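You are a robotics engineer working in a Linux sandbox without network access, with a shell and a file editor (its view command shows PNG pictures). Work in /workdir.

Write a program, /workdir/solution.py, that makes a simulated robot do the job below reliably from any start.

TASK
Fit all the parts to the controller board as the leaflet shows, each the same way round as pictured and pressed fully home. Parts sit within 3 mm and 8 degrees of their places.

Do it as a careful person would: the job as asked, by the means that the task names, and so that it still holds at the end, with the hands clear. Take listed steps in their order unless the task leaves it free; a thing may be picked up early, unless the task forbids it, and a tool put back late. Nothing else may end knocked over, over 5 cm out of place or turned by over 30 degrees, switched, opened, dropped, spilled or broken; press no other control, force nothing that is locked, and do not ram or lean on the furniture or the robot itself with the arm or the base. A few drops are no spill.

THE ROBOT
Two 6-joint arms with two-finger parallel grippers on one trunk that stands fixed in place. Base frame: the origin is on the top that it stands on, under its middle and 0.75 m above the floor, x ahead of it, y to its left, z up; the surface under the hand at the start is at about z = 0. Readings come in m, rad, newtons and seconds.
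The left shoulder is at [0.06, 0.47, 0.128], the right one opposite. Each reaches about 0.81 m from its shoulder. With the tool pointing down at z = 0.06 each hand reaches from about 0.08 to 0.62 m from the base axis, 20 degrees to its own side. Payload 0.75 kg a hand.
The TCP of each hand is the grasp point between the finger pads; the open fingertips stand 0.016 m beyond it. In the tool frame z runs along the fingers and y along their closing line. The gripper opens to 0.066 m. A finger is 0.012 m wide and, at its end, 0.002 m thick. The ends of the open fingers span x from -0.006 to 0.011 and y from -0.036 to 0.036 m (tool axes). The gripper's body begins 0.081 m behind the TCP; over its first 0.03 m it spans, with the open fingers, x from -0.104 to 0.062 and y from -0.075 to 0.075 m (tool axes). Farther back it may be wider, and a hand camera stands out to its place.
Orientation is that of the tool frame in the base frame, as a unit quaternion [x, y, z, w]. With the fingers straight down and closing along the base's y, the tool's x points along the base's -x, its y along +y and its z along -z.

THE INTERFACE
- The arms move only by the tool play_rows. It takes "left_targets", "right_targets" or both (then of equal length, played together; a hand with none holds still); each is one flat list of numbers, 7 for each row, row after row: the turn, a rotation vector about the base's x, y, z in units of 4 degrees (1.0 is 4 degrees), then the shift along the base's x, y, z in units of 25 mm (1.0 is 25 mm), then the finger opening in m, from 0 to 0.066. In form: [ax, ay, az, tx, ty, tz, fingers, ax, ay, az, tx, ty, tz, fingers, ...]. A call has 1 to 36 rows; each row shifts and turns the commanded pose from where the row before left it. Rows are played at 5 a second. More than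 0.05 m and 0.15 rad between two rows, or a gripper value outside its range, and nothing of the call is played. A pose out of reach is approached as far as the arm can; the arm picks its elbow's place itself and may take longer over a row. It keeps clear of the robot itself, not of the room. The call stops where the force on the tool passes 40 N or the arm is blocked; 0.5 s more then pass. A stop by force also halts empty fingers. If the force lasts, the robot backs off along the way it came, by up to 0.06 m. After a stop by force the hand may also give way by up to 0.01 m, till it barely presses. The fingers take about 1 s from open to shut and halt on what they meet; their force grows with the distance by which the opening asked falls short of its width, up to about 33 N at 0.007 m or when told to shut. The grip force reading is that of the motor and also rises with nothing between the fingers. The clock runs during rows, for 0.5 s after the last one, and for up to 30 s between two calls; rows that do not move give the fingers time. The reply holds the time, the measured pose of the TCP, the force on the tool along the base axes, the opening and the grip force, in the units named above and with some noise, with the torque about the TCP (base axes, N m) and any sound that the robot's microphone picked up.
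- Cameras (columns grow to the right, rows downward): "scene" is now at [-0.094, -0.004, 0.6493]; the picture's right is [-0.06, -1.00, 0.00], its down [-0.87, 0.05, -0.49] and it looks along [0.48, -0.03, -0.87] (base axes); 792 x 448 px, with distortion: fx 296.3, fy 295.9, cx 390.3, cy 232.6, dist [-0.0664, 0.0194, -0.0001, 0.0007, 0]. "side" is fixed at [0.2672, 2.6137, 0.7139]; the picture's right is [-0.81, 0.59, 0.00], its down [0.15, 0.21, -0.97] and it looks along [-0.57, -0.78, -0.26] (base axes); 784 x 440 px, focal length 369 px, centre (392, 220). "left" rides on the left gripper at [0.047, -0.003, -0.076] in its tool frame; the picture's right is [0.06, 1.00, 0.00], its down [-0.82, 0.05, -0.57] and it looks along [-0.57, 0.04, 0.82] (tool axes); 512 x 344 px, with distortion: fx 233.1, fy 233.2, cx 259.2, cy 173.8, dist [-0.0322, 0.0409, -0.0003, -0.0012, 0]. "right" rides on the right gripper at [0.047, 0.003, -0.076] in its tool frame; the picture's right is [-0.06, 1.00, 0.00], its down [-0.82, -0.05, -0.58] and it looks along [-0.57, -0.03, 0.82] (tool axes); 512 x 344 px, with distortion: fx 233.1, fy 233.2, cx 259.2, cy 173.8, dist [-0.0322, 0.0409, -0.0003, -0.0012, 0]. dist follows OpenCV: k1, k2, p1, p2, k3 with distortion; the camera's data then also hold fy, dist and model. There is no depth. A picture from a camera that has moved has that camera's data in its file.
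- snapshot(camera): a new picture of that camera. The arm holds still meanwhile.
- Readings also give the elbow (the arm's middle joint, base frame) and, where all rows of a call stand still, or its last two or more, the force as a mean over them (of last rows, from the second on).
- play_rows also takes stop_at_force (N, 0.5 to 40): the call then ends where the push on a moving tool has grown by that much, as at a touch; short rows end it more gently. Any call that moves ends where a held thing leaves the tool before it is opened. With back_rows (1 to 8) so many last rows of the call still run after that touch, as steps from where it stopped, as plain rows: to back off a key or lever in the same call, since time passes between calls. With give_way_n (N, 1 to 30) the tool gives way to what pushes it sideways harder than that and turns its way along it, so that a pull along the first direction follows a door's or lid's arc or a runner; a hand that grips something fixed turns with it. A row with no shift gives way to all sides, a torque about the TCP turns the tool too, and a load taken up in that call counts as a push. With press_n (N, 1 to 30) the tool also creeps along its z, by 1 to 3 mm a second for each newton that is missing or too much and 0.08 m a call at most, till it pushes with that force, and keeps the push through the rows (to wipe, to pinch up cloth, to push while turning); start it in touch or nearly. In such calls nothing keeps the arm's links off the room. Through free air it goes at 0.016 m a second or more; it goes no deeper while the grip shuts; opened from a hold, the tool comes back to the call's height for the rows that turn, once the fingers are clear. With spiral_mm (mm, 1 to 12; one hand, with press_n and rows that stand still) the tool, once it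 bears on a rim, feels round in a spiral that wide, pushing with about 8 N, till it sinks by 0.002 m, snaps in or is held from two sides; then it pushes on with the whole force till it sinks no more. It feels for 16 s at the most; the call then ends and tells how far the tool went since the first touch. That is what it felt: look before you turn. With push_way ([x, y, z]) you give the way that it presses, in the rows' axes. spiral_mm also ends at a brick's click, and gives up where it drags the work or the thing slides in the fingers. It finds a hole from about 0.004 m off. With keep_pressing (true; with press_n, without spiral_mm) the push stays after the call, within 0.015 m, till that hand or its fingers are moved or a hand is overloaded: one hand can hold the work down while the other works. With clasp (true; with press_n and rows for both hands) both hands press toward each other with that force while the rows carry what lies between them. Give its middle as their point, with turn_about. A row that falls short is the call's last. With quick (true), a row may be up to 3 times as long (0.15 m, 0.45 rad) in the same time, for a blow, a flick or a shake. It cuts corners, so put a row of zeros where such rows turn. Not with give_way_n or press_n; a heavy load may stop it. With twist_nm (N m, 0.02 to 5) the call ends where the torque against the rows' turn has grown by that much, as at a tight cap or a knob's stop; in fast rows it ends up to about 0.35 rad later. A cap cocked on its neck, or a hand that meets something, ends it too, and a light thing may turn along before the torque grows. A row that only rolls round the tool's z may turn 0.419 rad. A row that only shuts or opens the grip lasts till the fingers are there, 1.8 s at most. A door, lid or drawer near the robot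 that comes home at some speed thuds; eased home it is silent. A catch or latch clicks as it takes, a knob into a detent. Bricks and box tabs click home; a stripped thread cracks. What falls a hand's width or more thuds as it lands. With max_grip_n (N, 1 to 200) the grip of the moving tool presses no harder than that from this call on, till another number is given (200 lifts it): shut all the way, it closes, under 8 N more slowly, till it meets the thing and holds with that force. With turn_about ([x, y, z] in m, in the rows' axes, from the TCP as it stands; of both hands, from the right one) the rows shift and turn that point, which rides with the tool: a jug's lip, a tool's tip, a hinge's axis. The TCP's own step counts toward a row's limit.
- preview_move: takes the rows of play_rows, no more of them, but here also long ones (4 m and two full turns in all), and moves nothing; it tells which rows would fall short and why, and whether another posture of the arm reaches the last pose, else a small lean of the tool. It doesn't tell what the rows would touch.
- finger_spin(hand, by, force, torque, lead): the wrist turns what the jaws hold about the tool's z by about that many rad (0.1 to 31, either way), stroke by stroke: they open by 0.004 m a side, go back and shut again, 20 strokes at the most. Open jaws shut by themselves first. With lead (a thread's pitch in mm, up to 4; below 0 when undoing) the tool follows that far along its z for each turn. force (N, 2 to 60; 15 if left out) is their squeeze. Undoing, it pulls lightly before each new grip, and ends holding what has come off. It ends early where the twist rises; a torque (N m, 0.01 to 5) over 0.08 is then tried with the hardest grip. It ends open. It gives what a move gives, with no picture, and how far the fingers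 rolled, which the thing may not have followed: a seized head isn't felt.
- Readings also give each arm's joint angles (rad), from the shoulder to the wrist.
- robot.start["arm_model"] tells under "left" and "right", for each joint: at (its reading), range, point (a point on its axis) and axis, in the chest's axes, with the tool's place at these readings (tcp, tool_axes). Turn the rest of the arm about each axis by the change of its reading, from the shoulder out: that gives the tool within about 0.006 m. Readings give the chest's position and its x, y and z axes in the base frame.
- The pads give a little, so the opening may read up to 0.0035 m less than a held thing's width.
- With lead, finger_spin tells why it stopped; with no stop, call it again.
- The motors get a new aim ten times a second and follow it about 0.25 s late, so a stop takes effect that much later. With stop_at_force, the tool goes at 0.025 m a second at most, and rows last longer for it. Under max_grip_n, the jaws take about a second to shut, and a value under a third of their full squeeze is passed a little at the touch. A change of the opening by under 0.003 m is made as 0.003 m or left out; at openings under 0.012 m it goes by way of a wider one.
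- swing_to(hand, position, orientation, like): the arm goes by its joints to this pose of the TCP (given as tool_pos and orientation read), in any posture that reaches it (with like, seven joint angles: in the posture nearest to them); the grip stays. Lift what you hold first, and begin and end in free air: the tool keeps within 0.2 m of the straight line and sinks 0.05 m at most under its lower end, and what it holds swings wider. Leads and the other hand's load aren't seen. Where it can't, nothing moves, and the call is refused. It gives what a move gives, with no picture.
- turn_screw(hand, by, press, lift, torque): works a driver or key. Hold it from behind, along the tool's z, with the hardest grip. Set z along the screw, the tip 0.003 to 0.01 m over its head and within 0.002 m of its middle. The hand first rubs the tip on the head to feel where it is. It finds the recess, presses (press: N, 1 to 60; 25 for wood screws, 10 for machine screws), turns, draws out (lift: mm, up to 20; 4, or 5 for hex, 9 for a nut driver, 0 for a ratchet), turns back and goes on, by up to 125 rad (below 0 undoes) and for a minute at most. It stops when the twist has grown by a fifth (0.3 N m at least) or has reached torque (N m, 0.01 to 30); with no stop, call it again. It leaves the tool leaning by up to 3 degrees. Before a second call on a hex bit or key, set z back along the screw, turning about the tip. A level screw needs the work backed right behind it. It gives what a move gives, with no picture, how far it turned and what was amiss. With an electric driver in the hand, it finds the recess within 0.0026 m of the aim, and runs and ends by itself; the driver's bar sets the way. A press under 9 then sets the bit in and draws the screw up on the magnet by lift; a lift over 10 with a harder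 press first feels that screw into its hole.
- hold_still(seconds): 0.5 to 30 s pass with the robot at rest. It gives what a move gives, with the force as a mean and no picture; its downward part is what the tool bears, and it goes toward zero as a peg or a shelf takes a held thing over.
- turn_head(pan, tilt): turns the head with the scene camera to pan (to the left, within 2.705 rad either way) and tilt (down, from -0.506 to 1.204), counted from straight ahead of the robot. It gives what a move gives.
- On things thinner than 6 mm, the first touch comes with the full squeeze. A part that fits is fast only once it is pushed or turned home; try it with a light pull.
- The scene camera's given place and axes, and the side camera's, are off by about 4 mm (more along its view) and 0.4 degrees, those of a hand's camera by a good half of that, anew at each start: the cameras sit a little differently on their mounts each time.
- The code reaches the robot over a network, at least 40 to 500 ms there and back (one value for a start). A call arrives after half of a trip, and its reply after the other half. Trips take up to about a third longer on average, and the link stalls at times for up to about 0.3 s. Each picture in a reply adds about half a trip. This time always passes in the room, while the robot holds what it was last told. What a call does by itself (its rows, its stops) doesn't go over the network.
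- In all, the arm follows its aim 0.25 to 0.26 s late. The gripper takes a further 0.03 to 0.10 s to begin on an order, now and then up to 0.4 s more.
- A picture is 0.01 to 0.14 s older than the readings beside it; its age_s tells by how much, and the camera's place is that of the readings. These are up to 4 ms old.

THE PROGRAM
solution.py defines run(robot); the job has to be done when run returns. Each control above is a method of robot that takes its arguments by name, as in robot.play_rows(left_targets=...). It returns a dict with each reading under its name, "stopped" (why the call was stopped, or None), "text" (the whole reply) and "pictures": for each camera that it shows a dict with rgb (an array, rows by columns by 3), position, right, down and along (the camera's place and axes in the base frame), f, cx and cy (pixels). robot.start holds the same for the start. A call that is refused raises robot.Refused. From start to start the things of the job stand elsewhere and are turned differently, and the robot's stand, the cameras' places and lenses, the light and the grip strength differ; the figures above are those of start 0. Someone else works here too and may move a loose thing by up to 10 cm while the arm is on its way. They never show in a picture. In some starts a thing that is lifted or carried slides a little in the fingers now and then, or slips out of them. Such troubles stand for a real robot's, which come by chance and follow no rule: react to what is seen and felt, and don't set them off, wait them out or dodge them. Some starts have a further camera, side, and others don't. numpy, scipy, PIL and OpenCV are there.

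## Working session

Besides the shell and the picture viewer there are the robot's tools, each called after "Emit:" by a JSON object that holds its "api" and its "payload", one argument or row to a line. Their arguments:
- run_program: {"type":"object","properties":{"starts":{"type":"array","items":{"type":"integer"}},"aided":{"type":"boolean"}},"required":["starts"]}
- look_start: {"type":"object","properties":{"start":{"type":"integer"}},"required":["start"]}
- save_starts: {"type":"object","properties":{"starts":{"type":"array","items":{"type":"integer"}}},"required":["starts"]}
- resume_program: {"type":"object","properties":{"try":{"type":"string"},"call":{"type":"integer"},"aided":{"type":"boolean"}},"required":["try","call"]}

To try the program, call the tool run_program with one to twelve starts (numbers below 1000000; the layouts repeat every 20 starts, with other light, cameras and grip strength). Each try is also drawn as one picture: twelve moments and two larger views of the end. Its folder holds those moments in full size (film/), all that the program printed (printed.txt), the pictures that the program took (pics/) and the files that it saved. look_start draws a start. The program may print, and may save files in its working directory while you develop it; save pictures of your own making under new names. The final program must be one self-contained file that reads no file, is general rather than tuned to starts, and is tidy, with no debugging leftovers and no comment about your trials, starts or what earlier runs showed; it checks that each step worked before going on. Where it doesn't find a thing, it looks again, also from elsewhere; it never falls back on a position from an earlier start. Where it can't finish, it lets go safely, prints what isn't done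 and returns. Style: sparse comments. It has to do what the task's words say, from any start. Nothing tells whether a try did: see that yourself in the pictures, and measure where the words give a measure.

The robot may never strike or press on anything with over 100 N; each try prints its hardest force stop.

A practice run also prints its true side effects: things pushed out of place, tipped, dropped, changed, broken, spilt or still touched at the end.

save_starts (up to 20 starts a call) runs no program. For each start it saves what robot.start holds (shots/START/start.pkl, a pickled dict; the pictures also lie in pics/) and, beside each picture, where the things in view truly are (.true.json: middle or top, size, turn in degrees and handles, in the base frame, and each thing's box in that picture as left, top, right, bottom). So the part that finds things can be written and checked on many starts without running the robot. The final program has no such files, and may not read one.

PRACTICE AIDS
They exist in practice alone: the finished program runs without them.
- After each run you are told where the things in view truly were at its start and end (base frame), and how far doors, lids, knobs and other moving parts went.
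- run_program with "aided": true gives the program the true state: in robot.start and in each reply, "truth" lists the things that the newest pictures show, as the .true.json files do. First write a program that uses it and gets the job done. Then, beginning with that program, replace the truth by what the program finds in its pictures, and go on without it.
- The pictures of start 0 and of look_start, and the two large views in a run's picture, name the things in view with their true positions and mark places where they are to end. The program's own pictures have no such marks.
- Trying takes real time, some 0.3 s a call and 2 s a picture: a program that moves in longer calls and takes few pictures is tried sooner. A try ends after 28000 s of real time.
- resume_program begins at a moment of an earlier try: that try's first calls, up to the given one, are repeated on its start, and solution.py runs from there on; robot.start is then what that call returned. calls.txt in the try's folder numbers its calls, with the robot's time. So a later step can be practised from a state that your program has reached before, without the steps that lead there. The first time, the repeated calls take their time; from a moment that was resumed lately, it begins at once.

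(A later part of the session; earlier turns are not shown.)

```bash
cd /workdir && ls && wc -l src/*.py dev/*.py && cat src/a_geom.py src/b_shape.py src/c_model.py
```

```text
__pycache__
dev
pics
runs
shots
solution.py
src
start0
v
    72 src/a_geom.py
    73 src/b_shape.py
    91 src/c_model.py
   196 src/d_view.py
    94 src/e_fit.py
   303 src/f_arm.py
   195 src/g_room.py
    33 src/h_find.py
   144 src/j_job.py
    34 dev/base0.py
     4 dev/dbg.py
    83 dev/devhead.py
    25 dev/exp_a.py
    23 dev/exp_b.py
    37 dev/exp_c.py
     8 dev/exp_g.py
    16 dev/exp_ident.py
    21 dev/exp_m.py
    46 dev/exp_p.py
    20 dev/exp_q.py
    19 dev/exp_r.py
    30 dev/exp_s.py
    14 dev/exp_survey.py
    66 dev/fitboard.py
    45 dev/fitfinger.py
    77 dev/fitparts.py
    29 dev/kin0.py
    12 dev/layouts.py
    53 dev/lib.py
    16 dev/mont.py
    14 dev/others.py
    11 dev/pk.py
    20 dev/sfm.py
    26 dev/t1.py
    24 dev/t10.py
    13 dev/t11.py
     6 dev/t12.py
    15 dev/t13.py
    12 dev/t14.py
     9 dev/t15.py
     8 dev/t16.py
    12 dev/t17.py
    12 dev/t18.py
    34 dev/t19.py
    42 dev/t2.py
    11 dev/t20.py
     8 dev/t21.py
    36 dev/t3.py
    25 dev/t4.py
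    24 dev/t5.py
    16 dev/t6.py
    43 dev/t7.py
     8 dev/t8.py
    27 dev/t9.py
  2335 total
import cv2
import numpy as np
from scipy.spatial.transform import Rotation

DEG = np.pi / 180
EX, EY, EZ = np.eye(3)


# ---------------------------------------------------------------- poses (4 x 4, millimetres)

def pose(R=None, t=None):
    T = np.eye(4)
    if R is not None:
        T[:3, :3] = R
    if t is not None:
        T[:3, 3] = t
    return T


def turn(w):
    return cv2.Rodrigues(np.asarray(w, float))[0]


def rot(axis, degrees):
    return pose(turn(axis * degrees * DEG))


def shift(x=0.0, y=0.0, z=0.0):
    return pose(t=(x, y, z))


def inv(T):
    return pose(T[:3, :3].T, -T[:3, :3].T @ T[:3, 3])


def apply(T, P):
    return np.asarray(P, float) @ T[:3, :3].T + T[:3, 3]


def rotvec(R):
    return Rotation.from_matrix(R[:3, :3]).as_rotvec()


def gap(A, B):
    """Turn (fixed axes) and shift that lead from pose B to pose A."""
    return np.r_[rotvec(A[:3, :3] @ B[:3, :3].T), A[:3, 3] - B[:3, 3]]


def nudge(T, d):
    return pose(turn(d[:3]) @ T[:3, :3], T[:3, 3] + d[3:])


def lifted(T, dz):
    return shift(z=dz) @ T


def unit(v):
    return v / (np.linalg.norm(v, axis=-1, keepdims=True) + 1e-12)


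def norm(v):
    return float(np.linalg.norm(v))


def wrap(degrees):
    return (degrees + 180) % 360 - 180


def heading(v):
    return np.arctan2(v[1], v[0]) / DEG


# ---------------------------------------------------------------- shapes

COLOURS = dict(
    table=(200, 188, 168), mat=(70, 122, 168), pcb=(45, 125, 62), black=(54, 52, 52),
    hole=(14, 14, 14), silk=(225, 228, 220), metal=(185, 182, 182), gold=(165, 135, 80),
    red=(200, 45, 45), orange=(225, 135, 45), green=(70, 165, 80), pit=(20, 60, 28),
    grey=(150, 150, 152), shadow=(55, 55, 55), navy=(42, 72, 150), blue=(45, 115, 205),
    finger=(28, 28, 26))
MATERIAL = {name: i for i, name in enumerate(COLOURS)}
PALETTE = np.array(list(COLOURS.values()), np.float32)
FACES = np.array([EX, -EX, EY, -EY, EZ, -EZ])
CORNERS = np.array([(x, y, z) for x in (-1, 1) for y in (-1, 1) for z in (-1, 1)], float)


def box(colour, x, y, sx, sy, z0, z1, is_round=False):
    return (x, y, (z0 + z1) / 2, sx / 2, sy / 2, (z1 - z0) / 2, MATERIAL[colour], is_round)


def rod(colour, x, y, diameter, z0, z1):
    return box(colour, x, y, diameter, diameter, z0, z1, True)


def mark(colour, x, y, sx, sy, z):
    return box(colour, x, y, sx, sy, z, z + 0.04)


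class Shape:
    """Upright boxes and rods, with points along their edges."""

    def __init__(self, solids, spacing, like=None):
        s = np.array(solids, float)
        self.mid, self.half = s[:, :3], s[:, 3:6]
        self.material, self.round = s[:, 6].astype(int), s[:, 7] > 0
        self.corners = self.mid[:, None] + self.half[:, None] * CORNERS
        self.low, self.high = self.corners.min((0, 1)), self.corners.max((0, 1))
        self.centre, self.size = (self.low + self.high) / 2, self.high - self.low
        self.spots = like.spots if like else self.edge_spots(spacing)
        self.owner = self.spots[:, 0].astype(int)
        self.points = self.mid[self.owner] + self.half[self.owner] * self.spots[:, 1:4]
        self.tangents = self.spots[:, 4:]

    def edge_spots(self, spacing):
        spots = []
        for i, half in enumerate(self.half):
            if self.round[i]:
                for a in np.linspace(0, 2 * np.pi, max(6, int(6.3 * half[0] / spacing)), False):
                    spots += [(i, np.cos(a), np.sin(a), z, -np.sin(a), np.cos(a), 0) for z in (-1, 1)]
                continue
            for k in np.flatnonzero(half > 0.9):
                a, b = (k + 1) % 3, (k + 2) % 3
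                n = max(1, round(2 * half[k] / (spacing * max(1, half[k] / 25) ** 0.4)))
                for u in (-1, 1)[int(half[a] < 0.5):]:
                    for v in (-1, 1)[int(half[b] < 0.5):]:
                        for t in (np.arange(n) + 0.5) / n * 2 - 1:
                            p = np.zeros(3)
                            p[[k, a, b]] = t, u * (half[a] >= 0.5), v * (half[b] >= 0.5)
                            spots.append((i, *p, *np.eye(3)[k]))
        return np.array(spots)

    def edges(self, eye):
        """Edge points, their directions and their solids, as seen from a point."""
        P, T, owner = [self.points], [self.tangents], [self.owner]
        for i in np.flatnonzero(self.round & (self.half[:, 2] > 2)):
            d, r = eye[:2] - self.mid[i, :2], self.half[i, 0]
            if norm(d) > 1.1 * r:
                for a in np.arctan2(d[1], d[0]) + np.arccos(r / norm(d)) * np.array([-1, 1]):
                    z = np.linspace(-0.8, 0.8, 6)[:, None] * self.half[i, 2] * EZ
                    P.append(self.mid[i] + r * np.array([np.cos(a), np.sin(a), 0]) + z)
                    T.append(np.tile(EZ, (6, 1)))
                    owner.append(np.full(6, i))
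        return np.vstack(P), np.vstack(T), np.concatenate(owner)


# ---------------------------------------------------------------- the kit
# Everything is reckoned in the board's frame: x to the right, y away from the robot, z up
# from the table. A part's own frame has its origin where it meets the top of its socket.

MAT, PCB = 6.0, 22.4
SOCKETS = dict(  # colour, length, width, height, openings (y, length, width)
    processor=("black", 44.0, 20.6, 8.4, [(-7.62, 38.0, 1.2), (7.62, 38.0, 1.2)]),
    driver=("black", 23.0, 18.0, 8.4, [(-6.35, 19.0, 1.2), (6.35, 19.0, 1.2)]),
    relay=("black", 21.6, 18.0, 10.0, [(-4, 12.6, 1.3), (4, 12.6, 1.3)]),
    fuse=("black", 22.0, 7.5, 9.0, [(0, 15.0, 1.3)]),
    terminal=("green", 23.6, 10.0, 10.0, [(0, 20.0, 6.3)]),
    power=("grey", 13.6, 10.0, 10.0, [(0, 9.9, 6.3)]))
PLACES = [  # in the leaflet's order
    ("processor", -55, 0), ("driver", -62, 43.1), ("driver", -20, 43.1), ("driver", 22, 43.1),
    ("relay", 66, 43.1), ("relay", 66, 0), ("red fuse", -5, 0), ("blue fuse", 30, 0),
    ("terminal", -66, -42.1), ("terminal", -28, -42.1), ("terminal", 10, -42.1),
    ("power", 42, -42.1), ("knob", 72.1, -42.1)]
HOLDERS = [
    ("processor", -171, 63.5), ("driver", -171, 9.2), ("driver", -171, -45.1),
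    ("fuse", -233.4, 63.5), ("fuse", -233.4, 9.2), ("driver", -233.4, -45.1),
    ("relay", 171, 63.5), ("terminal", 171, 9.2), ("terminal", 171, -45.1),
    ("relay", 233.4, 63.5), ("terminal", 233.4, 9.2), ("power", 233.4, -45.1)]


def kit_solids():
    solids = [box("table", 0, 0, 3000, 3000, -9, 0), box("mat", 0, 0.9, 580, 210, 0, MAT)]
    for name, x, y in HOLDERS:
        _, sx, sy, _, openings = SOCKETS[name]
        solids.append(box("black", x, y, sx + 4, sy + 4, MAT, MAT + 9.8))
        solids += [mark("hole", x, y + dy, a + 0.5, b + 0.5, MAT + 9.8) for dy, a, b in openings]
    return solids + [rod("metal", 275 * a, 0.9 + 90 * b, 9, MAT, MAT + 0.5) for a in (-1, 1) for b in (-1, 1)]


def board_solids():
    solids = [box("metal", 0, 0.9, 199, 139, MAT, 13.3), box("pcb", 0, 0.9, 180.2, 122.1, PCB - 1.6, PCB),
              box("metal", 72.1, -42.1, 12, 12, PCB, PCB + 6), rod("metal", 72.1, -42.1, 5.7, PCB + 6, 38.8)]
    for name, x, y in PLACES[:-1]:
        colour, sx, sy, height, openings = SOCKETS[name.split()[-1]]
        inside = dict(black="hole", green="pit", grey="shadow")[colour]
        solids.append(box(colour, x, y, sx, sy, PCB, PCB + height))
        if name not in ("processor", "driver"):
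            solids += [mark(inside, x, y + dy, a, b, PCB + height) for dy, a, b in openings]
        for s in (-1, 1):
            solids += [mark("silk", x + s * (sx / 2 + 1), y, 0.6, sy + 2, PCB),
                       mark("silk", x, y + s * (sy / 2 + 1), sx + 2, 0.6, PCB)]
    for x in (-41, 1, 44):
        solids += [rod("black", x, 20.1, 6.3, PCB, PCB + 7), rod("metal", x, 20.1, 5.3, PCB + 7, PCB + 7.1)]
    return solids + [rod("metal", 85.2 * a, 0.9 + 56.1 * b, 5, PCB, PCB + 1.9) for a in (-1, 1) for b in (-1, 1)]


KIT, BOARD = Shape(kit_solids(), 4), Shape(board_solids(), 4)


# ---------------------------------------------------------------- the parts

def headers(count, y):
    pins = (np.arange(count) - (count - 1) / 2) * 2.54
    return ([box("black", 0, s * y, count * 2.54 - 0.2, 2.4, 0, 2.4) for s in (-1, 1)]
            + [box("gold", x, s * y, 0.7, 0.7, -6, 0) for s in (-1, 1) for x in pins])


def fuse(colour):
    return ([box(colour, 0, 0, 18.6, 3.9, 0, 10.5), box(colour, 0, 0, 19, 4.75, 10.5, 12.4)]
            + [box("metal", x, 0, 5.2, 0.7, -6.5, 0) for x in (-4.6, 4.6)])


def plug(colour, poles):
    xs = (np.arange(poles) - (poles - 1) / 2) * 5.08
    return ([box(colour, 0, 0, poles * 5.08 + 0.8, 13.5, 0, 13.95), box(colour, 0, 0, poles * 5.08 - 1.2, 5.2, -7.45, 0)]
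            + [mark("hole", x, 0, 3, 4.6, 13.95) for x in xs]
            + [box("metal", x, -6.85, 2.8, 0.2, 8.2, 11) for x in xs])


SOLIDS = {
    "processor": [box("navy", 0, 0, 44, 18.4, 2.4, 4), box("metal", 5.6, 0, 19.9, 15.8, 4, 9.35),
                  box("metal", -18, 0, 6.3, 8, 4, 7.4), box("silk", -9.5, 0, 4, 5.9, 4, 6.3)] + headers(15, 7.62),
    "driver": [box("red", 0, 0, 20.2, 15, 2.4, 4), box("red", 2.4, 0, 14, 12.8, 4, 17.05),
               box("metal", -7.45, 0, 4.5, 8.8, 4, 8.35)] + headers(8, 6.35),
    "relay": [box("orange", 0, 0, 19.9, 15.45, 0, 23.9)]
    + [box("metal", x, y, 4.85, 0.8, -8.1, 0) for x in (-3.62, 3.62) for y in (-4, 4)],
    "red fuse": fuse("red"), "blue fuse": fuse("blue"), "terminal": plug("green", 4), "power": plug("grey", 2),
    "knob": [rod("black", 0, 0, 17, 0, 15.5), rod("metal", 0, 0, 12, 15.5, 16)]}
SHAPES = {name: Shape(solids, 1.5) for name, solids in SOLIDS.items()}
DEPTH = {name: 9.8 if name == "knob" else -shape.low[2] for name, shape in SHAPES.items()}


def seat(place):
    name, x, y = place
    return shift(x, y, 29.0 if name == "knob" else PCB + SOCKETS[name.split()[-1]][3])
```

```bash
cd /workdir && cat src/d_view.py src/e_fit.py
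```

```text
# ---------------------------------------------------------------- seeing

class View:
    """An undistorted picture and the pose T of the camera that took it."""
    maps = {}

    def __init__(self, picture):
        rgb = np.ascontiguousarray(picture["rgb"], np.float32)
        self.h, self.w = rgb.shape[:2]
        self.f = np.array([picture["f"], picture.get("fy", picture["f"])], float)
        self.c = np.array([picture["cx"], picture["cy"]], float)
        dist = np.array(picture.get("dist", np.zeros(5)), float)
        key = (*self.f, *self.c, *dist)
        if key not in self.maps:
            K = np.array([[self.f[0], 0, self.c[0]], [0, self.f[1], self.c[1]], [0, 0, 1]])
            u, v = cv2.initUndistortRectifyMap(K, dist, None, K, (self.w, self.h), cv2.CV_32FC1)
            inside = (u > 1) & (v > 1) & (u < self.w - 2) & (v < self.h - 2)
            inside[[0, -1]] = inside[:, [0, -1]] = False
            self.maps[key] = u, v, inside
        u, v, inside = self.maps[key]
        self.rgb = cv2.remap(rgb, u, v, cv2.INTER_CUBIC, borderMode=cv2.BORDER_REPLICATE).clip(0, 255)
        self.clear = inside.astype(np.uint8)
        U, _, V = np.linalg.svd(np.array([picture[k] for k in ("right", "down", "along")], float).T)
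        self.T = pose(U @ V, 1000 * np.array(picture["position"], float))

    def pixel(self, local):
        return local[..., :2] / np.maximum(local[..., 2:], 1.0) * self.f + self.c

    def project(self, P):
        return self.pixel(apply(inv(self.T), P))

    def rays(self, uv):
        return np.concatenate([(uv - self.c) / self.f, np.ones(uv.shape[:-1] + (1,))], -1)

    def ground(self, uv, z):
        d = self.rays(np.asarray(uv, float)) @ self.T[:3, :3].T
        return self.T[:3, 3] + d * ((z - self.T[2, 3]) / np.minimum(d[..., 2:], -1e-3))

    def sample(self, uv, image=None, mode=cv2.INTER_LINEAR):
        uv = np.ascontiguousarray(uv, np.float32)
        out = cv2.remap(self.rgb if image is None else image, uv[None] if uv.ndim == 2 else uv, None, mode)
        return out[0] if uv.ndim == 2 else out

    def shows(self, uv):
        return self.sample(uv, self.clear, cv2.INTER_NEAREST) > 0


class Hits:
    """What the rays through pixels uv meet first among bodies, a list of (shape, pose)."""

    def __init__(self, view, bodies, uv):
        size = uv.shape[:-1]
        uv = uv.reshape(-1, 2)
        n = len(uv)
        rays = view.rays(uv).T.astype(np.float32)
        depth = np.full(n, np.inf, np.float32)
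        body, solid, face = np.full(n, -1), np.full(n, -1), np.full(n, 4)
        material, up = np.zeros(n, int), np.ones(n, np.float32)
        order = np.argsort(uv[:, 0], kind="stable")
        us, vs = uv[order].T
        for b, (shape, T) in enumerate(bodies):
            M = inv(T) @ view.T
            corners = apply(inv(M), shape.corners)
            px = view.pixel(corners)
            low, high = px.min(1), px.max(1)
            cut = corners[..., 2].min(1) < 1
            low[cut], high[cut] = -1e9, 1e9
            first, last = np.searchsorted(us, low[:, 0]), np.searchsorted(us, high[:, 0])
            todo = np.flatnonzero((last > first) & (corners[..., 2].max(1) > 1))
            if not len(todo):
                continue
            D = M[:3, :3].astype(np.float32) @ rays + np.float32(1e-9)
            ups = FACES @ T[2, :3]
            for i in todo:
                v = vs[first[i]:last[i]]
                k = order[first[i]:last[i]][(v >= low[i, 1]) & (v <= high[i, 1])]
                if not len(k):
                    continue
                d = D[:, k]
                o = (M[:3, 3] - shape.mid[i]).astype(np.float32)[:, None]
                middle, reach = -o / d, shape.half[i].astype(np.float32)[:, None] / np.abs(d)
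                if shape.round[i]:
                    a = d[0] ** 2 + d[1] ** 2
                    middle[:2] = -(o[0] * d[0] + o[1] * d[1]) / a
                    root = middle[0] ** 2 - (o[0] ** 2 + o[1] ** 2 - shape.half[i, 0] ** 2) / a
                    reach[:2] = np.sign(root) * np.sqrt(np.abs(root))
                enter = middle - reach
                near = enter.max(0)
                hit = (near < (middle + reach).min(0)) & (near > 0) & (near < depth[k])
                k, axis = k[hit], enter[:, hit].argmax(0)
                side = 2 * axis + (D[axis, k] > 0)
                if shape.round[i]:
                    side[axis < 2] = 0
                depth[k], body[k], solid[k], face[k] = near[hit], b, i, side
                material[k], up[k] = shape.material[i], ups[side]
        self.depth, self.body, self.solid, self.face, self.material, self.up = (
            a.reshape(size) for a in (depth, body, solid, face, material, up))

    def colours(self):
        return PALETTE[self.material] * (0.58 + 0.3 * self.up + 0.12 * self.up ** 2)[..., None]


ACROSS = np.arange(-4.25, 4.3, 0.5)
TAPS = np.arange(-3, 3.1, 1.0)
TAPER = np.exp(-0.5 * (TAPS / 2.2) ** 2)


class Edges:
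    """The visible edges of some of the bodies, each with the colours expected across it."""

    def __init__(self, view, bodies, chosen, learn=False, most=900):
        self.view = view
        parts = []
        for b in chosen:
            shape, T = bodies[b]
            P, tangent, owner = shape.edges(apply(inv(T), view.T[:3, 3]))
            parts.append((apply(T, P), tangent @ T[:3, :3].T, np.full(len(P), b), owner, np.arange(len(P))))
        P, tangent, body, owner, index = map(np.concatenate, zip(*parts))
        uv, depth = view.project(P), apply(inv(view.T), P)[:, 2]
        along = (view.project(P + 0.1 * tangent) - uv) * depth[:, None] / (0.1 * view.f[0])
        normal = unit(along) @ [[0, 1], [-1, 0]]
        k = np.flatnonzero((depth > 20) & (np.linalg.norm(along, axis=1) > 0.3)
                           & view.shows(uv + 4 * normal) & view.shows(uv - 4 * normal))
        if len(k):
            h = Hits(view, bodies, uv[k, None] + normal[k, None] * np.array([[-0.25], [0.25]]))
            own = (h.body == body[k, None]) & (h.solid == owner[k, None])
            own &= np.abs(h.depth - depth[k, None]) < 0.9 + 0.006 * depth[k, None]
            k = k[own.any(1)]
        if len(k) > most:
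            k = k[np.linspace(0, len(k) - 1, most).astype(int)]
        self.count = len(k)
        self.P, self.normal, self.body, self.index = P[k], normal[k], body[k], index[k]
        self.tangent, self.owner = tangent[k], owner[k]
        if not self.count:
            return
        across = uv[k, None] + normal[k, None] * ACROSS[:, None]
        h = Hits(view, bodies, across)
        colours = h.colours()
        if learn:
            colours = self.learn(h, colours, view.sample(across), view.shows(across))
        x = (TAPS[:, None] - (ACROSS[1:] + ACROSS[:-1]) / 2) / 0.95
        self.pattern = np.einsum("tk,nkc->ntc", np.exp(-0.5 * x * x) * 0.42, np.diff(colours, axis=1))
        self.pattern *= TAPER[:, None]
        self.contrast = np.linalg.norm(self.pattern, axis=(1, 2))
        self.pattern /= self.contrast[:, None, None] + 1e-6

    @staticmethod
    def learn(hits, colours, seen, shown):
        """Replace nominal colours by those that the picture has inside each kind of face."""
        kind = ((hits.body + 1) * len(PALETTE) + hits.material) * 6 + hits.face
        inner = shown.copy()
        for s in (1, 2, 3):
            inner[:, s:] &= kind[:, s:] == kind[:, :-s]
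            inner[:, :-s] &= kind[:, s:] == kind[:, :-s]
        if not inner.any():
            return colours
        colours = colours * np.median((seen[inner] + 8) / (colours[inner] + 8), axis=0)
        for k in np.unique(kind[inner]):
            found = seen[inner & (kind == k)]
            trust = len(found) / (len(found) + 4)
            colours[kind == k] += trust * (np.median(found, axis=0) - colours[kind == k])
        return colours

    def responses(self, P, reach):
        """How well the picture fits each pattern at whole-pixel offsets along the normal."""
        uv = self.view.project(P)
        steps = np.arange(-reach - 3.5, reach + 3.6)
        line = uv[:, None] + self.normal[:, None] * steps[:, None]
        side = (self.normal @ [[0, 1], [-1, 0]])[:, None]
        seen = sum(self.view.sample(line + s * side) for s in (-1, 0, 1)) / 3
        shown = self.view.shows(line)
        slope = np.diff(seen, axis=1) * (shown[:, 1:] & shown[:, :-1])[..., None]
        window = np.lib.stride_tricks.sliding_window_view(slope, len(TAPS), axis=1) * TAPER
        dot = np.einsum("nsct,ntc->ns", window, self.pattern)
        power = np.einsum("nsct,nsct->ns", window, window)
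        return uv, dot / np.sqrt(power + 25), np.sqrt(power)

    def match(self, P, reach):
        """For each edge point: where along its normal the picture has it, and how surely."""
        uv, fit, strength = self.responses(P, reach + 1)
        offset = np.arange(-reach, reach + 1)
        mid, before, after = fit[:, 1:-1], fit[:, :-2], fit[:, 2:]
        sure = (mid.clip(0.45) - 0.45) / 0.55 * strength[:, 1:-1] / (strength[:, 1:-1] + 10)
        sure *= (mid >= before) & (mid > after) & (self.contrast > 4)[:, None]
        n, k = np.arange(len(P)), (sure * np.exp(-(offset / (reach + 0.5)) ** 2)).argmax(1)
        fine = 0.5 * (before - after)[n, k] / np.minimum((before + after - 2 * mid)[n, k], -1e-4)
        return np.sum(uv * self.normal, 1) + offset[k] + fine.clip(-0.5, 0.5), sure[n, k]

    def slopes(self, P):
        """Pixels along each normal for a millimetre of motion of its point."""
        view = self.view
        c = apply(inv(view.T), P)
        n = self.normal * view.f / c[:, 2:]
        return np.c_[n, -np.sum(n * c[:, :2], 1) / c[:, 2]] @ view.T[:3, :3].T


# ---------------------------------------------------------------- fitting poses to pictures

def stiffness(degrees, millimetres, axes=np.eye(3)):
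    """How firmly a pose is believed, given its spread about and along some axes."""
    A = np.kron(np.eye(2), axes)
    return A @ np.diag(np.r_[np.ones(3) * degrees * DEG, np.ones(3) * millimetres] ** -2.0) @ A.T


class Fit:
    """Moves the frame T, and some bodies with it, till their edges lie on those in the views."""

    def __init__(self, views, bodies, chosen, T, prior, reaches, belief=None, most=700):
        belief = T if belief is None else belief
        rides = {b: inv(T) @ bodies[b][1] for b in chosen}
        moved = np.inf
        for step, reach in enumerate(reaches):
            if moved > 1.5:
                now = [(shape, T @ rides[b] if b in rides else P) for b, (shape, P) in enumerate(bodies)]
                edges = [Edges(v, now, chosen, learn=step > 0, most=most) for v in views]
                edges = [(E, apply(inv(T), E.P)) for E in edges if E.count > 3]
                moved = np.inf if step == 0 else 0
            rows = [(np.zeros((0, 6)), np.zeros(0), np.zeros(0), np.zeros(0))]
            for E, local in edges:
                P = apply(T, local)
                found, sure = E.match(P, reach)
                s = E.slopes(P)
                rows.append((np.c_[np.cross(P - T[:3, 3], s), s], found - np.sum(E.view.project(P) * E.normal, 1),
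                             sure, np.minimum(E.contrast / 20, 1)))
            J, miss, sure, plain = map(np.concatenate, zip(*rows))
            d, off = np.zeros(6), gap(belief, T)
            for width in (0.8 * reach, 0.5 * reach, 0.3 * reach):
                w = sure / (1 + ((miss - J @ d) / width) ** 2) ** 2
                self.information = J.T @ (J * w[:, None]) / (0.25 * reach) ** 2
                d = np.linalg.solve(self.information + prior, J.T @ (w * miss) / (0.25 * reach) ** 2 + prior @ off)
            T = nudge(T, d)
            moved += np.abs(J @ d).max(initial=0)
        self.T, self.count = T, len(miss)
        self.support = float(np.sum(sure * np.exp(-(miss - J @ d) ** 2)))
        self.quality = self.support / (plain.sum() + 3)


def best_shift(edges, reach):
    """The shift in pixels that lays most edges on the picture's."""
    _, fit, strength = edges.responses(edges.P, 2 * reach)
    good = ((fit.clip(0.45) - 0.45) * strength / (strength + 10)).astype(np.float32)
    good = cv2.GaussianBlur(good, (9, 1), 0.7 + reach / 15)
    shifts = np.mgrid[-reach:reach + 1, -reach:reach + 1].reshape(2, -1)
    k = np.rint(edges.normal @ shifts).astype(int) + 2 * reach
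    votes = np.take_along_axis(good, k, 1).sum(0) * (1 - 0.1 * np.sum(shifts ** 2, 0) / reach ** 2)
    return shifts[:, votes.argmax()]


def locate(view, bodies, chosen, tool, prior, search=0):
    """Correct the camera's pose by bodies of known place; the fit's pose is that of the tool."""
    mount, belief = inv(tool) @ view.T, tool
    if search:
        edges = Edges(view, bodies, chosen, most=400)
        if edges.count > 20:
            du, dv = best_shift(edges, search) / view.f
            view.T = view.T @ pose(turn([dv, -du, 0]))
            tool = view.T @ inv(mount)
    reaches = (8, 6, 4, 3, 2, 2) if search > 8 else (4, 3, 2, 2)
    fit = Fit([view], bodies, chosen, tool, prior, reaches, tool @ inv(belief) @ tool)
    fit.T = tool @ inv(fit.T) @ tool
    view.T = fit.T @ mount
    return fit


def find_kit(view):
    """The flat motion that brings the kit, as this view has it, to the origin."""
    cell = 5.0
    X, Y = np.meshgrid(np.arange(-600, 600, cell), np.arange(-600, 600, cell))
    local = apply(inv(view.T), np.stack([X, Y, np.full_like(X, 16)], -1))
    uv = view.pixel(local)
    shown = view.shows(uv) & (local[..., 2] > 20)
    r, g, b = np.log(view.sample(uv) + 10).transpose(2, 0, 1)
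    blue = shown & (b - r > 0.3) & (b > g)
    green = shown & (g - r > 0.25) & (g - b > 0.15)
    plain = shown & ~blue & ~green
    best = (-np.inf, None)
    u, v = np.meshgrid(np.arange(-70, 71) * cell, np.arange(-70, 71) * cell)
    for yaw in range(-30, 31, 3):
        x, y = np.abs(apply(rot(EZ, -yaw), np.stack([u, v, u], -1))[..., :2]).transpose(2, 0, 1)
        board, plate = (x < 90) & (y < 61), (x < 100) & (y < 70)
        mat, rim = (x < 290) & (y < 105), (x < 320) & (y < 135)
        mat, rim = 1.0 * (mat & ~plate), 1.0 * (rim & ~mat)
        score = sum(cv2.filter2D(found.astype(np.float32), -1, weights.astype(np.float32), borderType=0)
                    for found, weights in ((blue, mat - rim - board), (green, 3 * board - 2 * mat), (plain, -mat)))
        k = score.argmax()
        if score.flat[k] > best[0]:
            best = score.flat[k], rot(EZ, -yaw) @ shift(-X.flat[k], -Y.flat[k])
    return best[1]
```

```bash
cd /workdir && cat src/f_arm.py
```

```text
# ---------------------------------------------------------------- the arms

class Trouble(Exception):
    """A step didn't work out."""


SHOULDER = dict(left=np.array([60, 470, 128.0]), right=np.array([60, -470, 128.0]))
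AXES = np.array([EZ, EY, EY, EZ, EY, EZ])
LINKS = np.array([(0, 0, 0), (59.5, 0, 300), (0, 0, 300), (0, 0, 0), (0, 0, 0), (0, 0, 199.7)])
LOWEST = np.array([-3.05, -1.815, 0.035, -3.05, -1.83, -3.05])
HIGHEST = np.array([3.05, 1.22, 3.107, 3.05, 2.2, 3.05])


def forward(side, q):
    """The tool's pose in the base frame, and its turn and shift for a turn of each joint."""
    R, p, axes, points = np.eye(3), SHOULDER[side], [], []
    for axis, angle, link in zip(AXES, q, LINKS):
        axes.append(R @ axis)
        points.append(p)
        R = R @ turn(axis * angle)
        p = p + R @ link
    return pose(R, p), np.c_[axes, np.cross(axes, p - np.array(points))].T


def inverse(side, T):
    """Joint angles for a pose in the base frame, with the elbow up and the wrist bent down."""
    w = T[:3, 3] - LINKS[5, 2] * T[:3, 2] - SHOULDER[side]
    upper, fore, kink = norm(LINKS[1]), LINKS[2, 2], np.arctan2(LINKS[1, 0], LINKS[1, 2])
    c = (w @ w - upper ** 2 - fore ** 2) / (2 * upper * fore)
    if abs(c) > 1:
        return None
    bend, waist = np.arccos(c), np.arctan2(w[1], w[0])
    lean = np.arctan2(norm(w[:2]), w[2]) - np.arctan2(fore * np.sin(bend), upper + fore * np.cos(bend)) - kink
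    M = (turn(EZ * waist) @ turn(EY * (lean + bend + kink))).T @ T[:3, :3]
    return np.array([waist, lean, bend + kink, np.arctan2(M[1, 2], M[0, 2]),
                     np.arccos(M[2, 2].clip(-1, 1)), np.arctan2(M[2, 1], -M[2, 0])])


# The finger on the tool's +y side, with y counted from half the opening.
TIP = np.array([3.3, 0, 15.8])
WEDGE = np.array([(-1.55, 0.1, 15.8), (8.2, 0.1, 15.8), (8.2, 1.9, 15.8), (-23.6, 6.15, -45), (15.35, 17.7, -20),
                  (-29.5, 7.8, -62), (22, 32, -52), (-25, 36, -62), (26, 5, -45)])
KNUCKLE = np.array([(x, y, z) for y in (7, 32) for x, z in ((28, -50), (32, -54), (33.5, -59), (33, -70), (-27, -70))])
OUTLINE = [(3, 0, np.linspace(0, 0.95, 16)), (0, 1, np.linspace(0.25, 0.75, 4)), (2, 4, np.linspace(0.06, 1, 10))]


def both_fingers(points, opening):
    return [(points + EY * opening / 2) * (1, s, 1) for s in (-1, 1)]


def hide_fingers(view, mount, opening):
    covered = np.zeros_like(view.clear)
    for points in both_fingers(WEDGE, opening) + both_fingers(KNUCKLE, opening):
        hull = cv2.convexHull(np.rint(view.pixel(apply(inv(mount), points))).astype(np.int32))
        cv2.fillConvexPoly(covered, hull, 1)
    view.clear = view.clear & (1 - cv2.dilate(covered, np.ones((3, 3), np.uint8)))


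def measure_mount(shots, nominal):
    """Where the camera sits on the gripper, from the fingers' outline in (view, opening) pairs."""
    P = np.vstack([WEDGE[a] + t[:, None] * (WEDGE[b] - WEDGE[a]) for a, b, t in OUTLINE])
    Q = np.vstack([WEDGE[a] + (t[:, None] - 0.001) * (WEDGE[b] - WEDGE[a]) for a, b, t in OUTLINE])
    mount, prior = nominal, stiffness(0.2, 2.0)
    for reach in (18, 12, 7, 4, 3, 3):
        H, g = prior.copy(), prior @ gap(nominal, mount)
        steps = np.arange(-reach - 2, reach + 2.1, 0.5)
        for view, opening in shots:
            for s, p, q in zip((-1, 1), both_fingers(P, opening), both_fingers(Q, opening)):
                c = apply(inv(mount), p)
                uv = view.pixel(c)
                outward = s * unit(view.pixel(apply(inv(mount), q)) - uv) @ [[0, 1], [-1, 0]]
                grey = view.sample(uv[:, None] + outward[:, None] * steps[:, None]).mean(2)
                dark = np.minimum.accumulate(grey[:, ::-1], axis=1)[:, ::-1] ** 0.5
                rise = (dark[:, 4:] - dark[:, :-4]) * (grey[:, :-4] < np.median(grey[:, 0]) + 40)
                n, k = np.arange(len(p)), rise[:, 2:-2].argmax(1) + 2
                peak = np.stack([(grey[n, k + j + 4] - grey[n, k + j]).clip(1e-3) for j in range(-2, 3)], 1)
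                miss = steps[k + 2] + peak @ np.arange(-1, 1.1, 0.5) / peak.sum(1)
                w = (rise[n, k] > 0.8) * view.shows(uv) / (1 + (miss / (0.4 * reach)) ** 2) / (0.2 * reach) ** 2
                m = outward * view.f / c[:, 2:]
                slope = np.c_[m, -np.sum(m * c[:, :2], 1) / c[:, 2]] @ mount[:3, :3].T
                J = np.c_[np.cross(slope, p - mount[:3, 3]), -slope]
                H += J.T @ (J * w[:, None])
                g += J.T @ (w * miss)
        mount = nudge(mount, np.linalg.solve(H, g))
    return mount


class Rig:
    """Where the robot stands and how its joints misread, learned from located pictures."""
    SPREAD = np.r_[[2.5 * DEG] * 6, [0.25 * DEG] * 3, [0.7] * 3, [0.7] * 3, [0.3 * DEG] * 2]

    def __init__(self):
        self.first = rot(EZ, 90) @ shift(-330)
        self.spread = np.r_[0.1 * DEG, 0.1 * DEG, 20 * DEG, 150, 150, 1.0, self.SPREAD, self.SPREAD]
        self.x = np.zeros(len(self.spread))
        self.covariance = np.diag(self.spread ** 2)
        self.sightings = []

    @staticmethod
    def slots(side):
        return 6 + len(Rig.SPREAD) * (side == "right") + np.arange(len(Rig.SPREAD))

    @property
    def stand(self):
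        """The base frame as seen from the board."""
        return nudge(self.first, self.x[:6])

    def model(self, side, q):
        """The tool's true pose for joint readings q, and how it depends on the unknowns."""
        slots, stand = self.slots(side), self.stand
        x = self.x[slots]
        load = forward(side, q)[1][5, 1:3] / 200 + (2.2, 1.0)
        T, J = forward(side, q + x[:6] + np.r_[0, x[15:] * load, 0, 0, 0])
        T = stand @ shift(*x[12:15]) @ T @ pose(turn(x[6:9]), x[9:12])
        A, B = np.kron(np.eye(2), stand[:3, :3]), np.kron(np.eye(2), T[:3, :3])
        D = np.zeros((6, len(self.x)))
        D[:, :6] = np.eye(6)
        D[3:, :3] = np.cross(np.eye(3), T[:3, 3] - stand[:3, 3]).T
        D[:, slots] = np.c_[A @ J, B, A[:, 3:], A @ J[:, 1:3] * load]
        return T, D

    def learn(self, side, q, T, information):
        noise = np.linalg.inv(information + stiffness(20, 200)) + np.linalg.inv(stiffness(0.15, 0.6))
        self.sightings.append([side, q, T, np.linalg.inv(noise)])
        self.sightings = self.sightings[:20] + self.sightings[20:][-60:]
        for _ in range(3 if len(self.sightings) < 12 else 1):
            H, g = np.diag(self.spread ** -2.0), -self.x / self.spread ** 2
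            for s, angles, seen, W in self.sightings:
                at, D = self.model(s, angles)
                miss = gap(seen, at)
                w = 1 if len(self.sightings) < 12 else 1 / (1 + miss @ W @ miss / 30)
                H += w * D.T @ W @ D
                g += w * D.T @ W @ miss
            self.covariance = np.linalg.inv(H)
            self.x += self.covariance @ g

    def doubt(self, side, q):
        D = self.model(side, q)[1]
        return D @ self.covariance @ D.T + np.linalg.inv(stiffness(0.2, 0.9))


def hand_pose(point, yaw, lean):
    """The tool with its fingertips' middle at a point.

    At yaw 0 the camera is on the robot's side; a positive lean tips the hand toward the camera.
    """
    return shift(*point) @ rot(EZ, 90 + yaw) @ rot(EY, 180 - lean) @ shift(*-TIP)


def band(side, q):
    """How far each joint's aim has to lead it before it slides."""
    reach = abs(forward(side, q)[1][5, 1]) / 500
    return np.array([1.5 + reach, 1.0 + 13 * reach ** 2, 5, 3.0, 3.2, 2.3]) / 1000


def between(side, a, b, ease=False):
    """Joint angles from a to b, near enough to each other for a row each."""
    J = np.stack([forward(side, a + t * (b - a))[1] @ (b - a) for t in (0, 0.25, 0.5, 0.75, 1)])
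    angle, length = np.linalg.norm(J[:, :3], axis=1).max(), np.linalg.norm(J[:, 3:], axis=1).max()
    n = int(max(angle / 0.115, length / 33)) + 1
    ts = list(np.arange(1, n) / n)
    if ease:
        ts += [1 - left / length for left in (17, 9, 4.5, 2, 0.7) if left < 0.7 * length / n]
    return [a + t * (b - a) for t in ts + [1]]


class Hand:
    """One arm with its gripper and camera."""
    SAG = np.array([0, 0.9, 0.9, 0, 0, 0])
    SPRING = np.array([43, 265, 227, 10.4, 37, 10.4]) * 1000

    def __init__(self, robot, rig, side):
        self.robot, self.rig, self.side = robot, rig, side
        self.opening, self.heard, self.stopped = 66.0, "", None
        self.lag, self.drift, self.seen_at = np.zeros((3, 6))
        self.note(robot.start)
        view = View(robot.start["pictures"][side])
        self.mount = measure_mount([(view, self.width)], inv(forward(side, self.q)[0]) @ view.T)

    def note(self, reply):
        side = self.side
        a, s = reply[side + "_joint angles"], 1 if side == "right" else -1
        q = np.array([s * a[0], a[1], a[3], s * a[4], a[5], s * a[6]])
        read = pose(Rotation.from_quat(reply[side + "_orientation"]).as_matrix(),
                    1000 * np.array(reply[side + "_tool_pos"]))
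        T, J = forward(side, q)
        A = J.T * np.array([1000, 1000, 1000, 10, 10, 10]) ** 2
        self.q = q + np.linalg.solve(A @ J + np.eye(6) * 1600 ** 2, A @ gap(read, T))
        self.width, self.squeeze = 1000 * reply[side + "_opening"], reply[side + "_grasp_force"]
        self.force = self.rig.stand[:3, :3] @ reply[side + "_force"]

    def pose_at(self, q):
        near = np.exp(-np.sum((q - self.seen_at) ** 2) / 0.5 ** 2)
        return nudge(self.rig.model(self.side, q)[0], near * self.drift)

    @property
    def tool(self):
        return self.pose_at(self.q)

    def rough_angles(self, T):
        q = inverse(self.side, inv(self.rig.stand) @ T)
        return None if q is None else q - self.rig.x[self.rig.slots(self.side)[:6]]

    def angles(self, T):
        """The joint readings at which the tool truly has the pose T, or None."""
        q = self.rough_angles(T)
        for _ in range(3):
            if q is not None:
                q = inverse(self.side, forward(self.side, q)[0] @ inv(self.pose_at(q)) @ T)
        return q

    def slopes(self, point):
        """Turn and shift of a point that rides with the tool, for a turn of each joint."""
        J = np.kron(np.eye(2), self.rig.stand[:3, :3]) @ forward(self.side, self.q)[1]
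        J[3:] += np.cross(J[:3].T, point - self.tool[:3, 3]).T
        return J

    def play(self, aims, opening=None, **options):
        """Lead the arm's aim through joint angles, one to a row."""
        side = self.side
        self.opening = self.opening if opening is None else opening
        sag = self.SAG * band(side, self.q)
        poses = [forward(side, q - sag)[0] for q in [self.q + self.lag] + list(aims)]
        rows = [np.r_[gap(B, A) / np.repeat([4 * DEG, 25], 3), self.opening / 1000] for A, B in zip(poses, poses[1:])]
        for first in range(0, len(rows), 36):
            reply = self.robot.play_rows(**{side + "_targets": np.ravel(rows[first:first + 36]).tolist()}, **options)
            self.heard += "".join(line for line in reply["text"].splitlines() if line.startswith("heard"))
            self.stopped = reply["stopped"]
            if self.stopped:
                break
        self.note(reply)

    def go(self, *goals, ease=True, opening=None, touching=False, **options):
        """Move through joint angles, with each joint's aim ahead of it by its friction."""
        start, q, lag, aims, travel = self.q, self.q, self.lag, [], np.zeros(6)
        for goal in goals:
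            width = band(self.side, goal)
            ahead = np.where(np.abs(goal - q) > 0.0005 + 0.2 * width, np.sign(goal - q) * width, lag.clip(-width, width))
            leg = between(self.side, q, goal, ease and goal is goals[-1])
            aims += [(q + leg[0] + lag + ahead) / 2] * bool(np.abs(ahead - lag).max() > 0.004) + [a + ahead for a in leg]
            travel += np.abs(goal - q)
            q, lag = goal, ahead
        self.play(aims + aims[-1:], opening, **options)
        moved, stuck = self.q - start, (aims[-1] - self.q).clip(-width, width)
        self.lag = np.where(travel > 0.025, lag, np.where(np.abs(moved) > 0.002, np.sign(moved) * width, stuck))
        if touching:
            self.lag = aims[-1] - self.q
        if self.stopped:
            self.lag = np.zeros(6)

    def near(self, T):
        """Joint angles for a pose close by. The shoulder's friction is large, so it isn't reversed for little."""
        q = self.angles(T)
        if q is None:
            raise Trouble("out of reach")
        d = q - self.q
        if d[1] * self.lag[1] <= 0 and abs(d[1]) < 0.009:
            J = self.slopes(apply(self.tool, TIP)) / np.array([0.6 * DEG] * 3 + [0.3, 0.3, 1.2])[:, None]
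            free = [0, 2, 3, 4, 5]
            d[free], d[1] = d[free] + np.linalg.lstsq(J[:, free], J[:, 1] * d[1], rcond=None)[0], 0
        return self.q + d

    def miss(self, T):
        return gap(self.tool @ shift(*TIP), T @ shift(*TIP))

    def reach(self, T, flat=1.0, height=2.0, degrees=1.0, tries=3):
        """Bring the fingertips to a pose close by, within some millimetres sideways and in height."""
        for _ in range(tries):
            self.go(self.near(T))
            miss = self.miss(T)
            log('      reach', miss * S6)  # dev
            if self.stopped or (norm(miss[3:5]) < flat and abs(miss[5]) < height and norm(miss[:3]) < degrees * DEG):
                break

    def grip(self, opening):
        self.play([self.q + self.lag], opening)

    def lean_on(self, point, force):
        """Aim beyond what the tool touches, by as much as the joints yield to a downward force there."""
        start, goal = self.q + self.lag, self.q - force * self.slopes(point)[5] / self.SPRING
        self.play([start + t * (goal - start) for t in (0.4, 0.75, 1, 1)])
        self.lag = np.zeros(6) if self.stopped else goal - self.q

    def look(self, bodies, fixed):
        """Take a picture and place its camera by the things of known place in it."""
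        view = View(self.robot.snapshot(camera=self.side)["pictures"][self.side])
        hide_fingers(view, self.mount, self.width)
        T, doubt = self.rig.model(self.side, self.q)[0], self.rig.doubt(self.side, self.q)
        spread = np.sqrt(np.diag(doubt))
        pixels = 300 * (norm(spread[:3]) + norm(spread[3:]) / 150)
        view.T = T @ self.mount
        if norm(spread[3:]) > 60:
            T = find_kit(view) @ T
            view.T, doubt = T @ self.mount, np.linalg.inv(stiffness(4, 25))
        fit = locate(view, bodies, fixed, T, np.linalg.inv(doubt), int(min(pixels, 25)))
        view.located = fit.quality > 0.35 and fit.support > 25
        if view.located:
            self.rig.learn(self.side, self.q, fit.T, fit.information)
            self.seen_at, self.drift = self.q, gap(fit.T, self.rig.model(self.side, self.q)[0])
        view.T, view.fit = self.tool @ self.mount, fit
        return view
```

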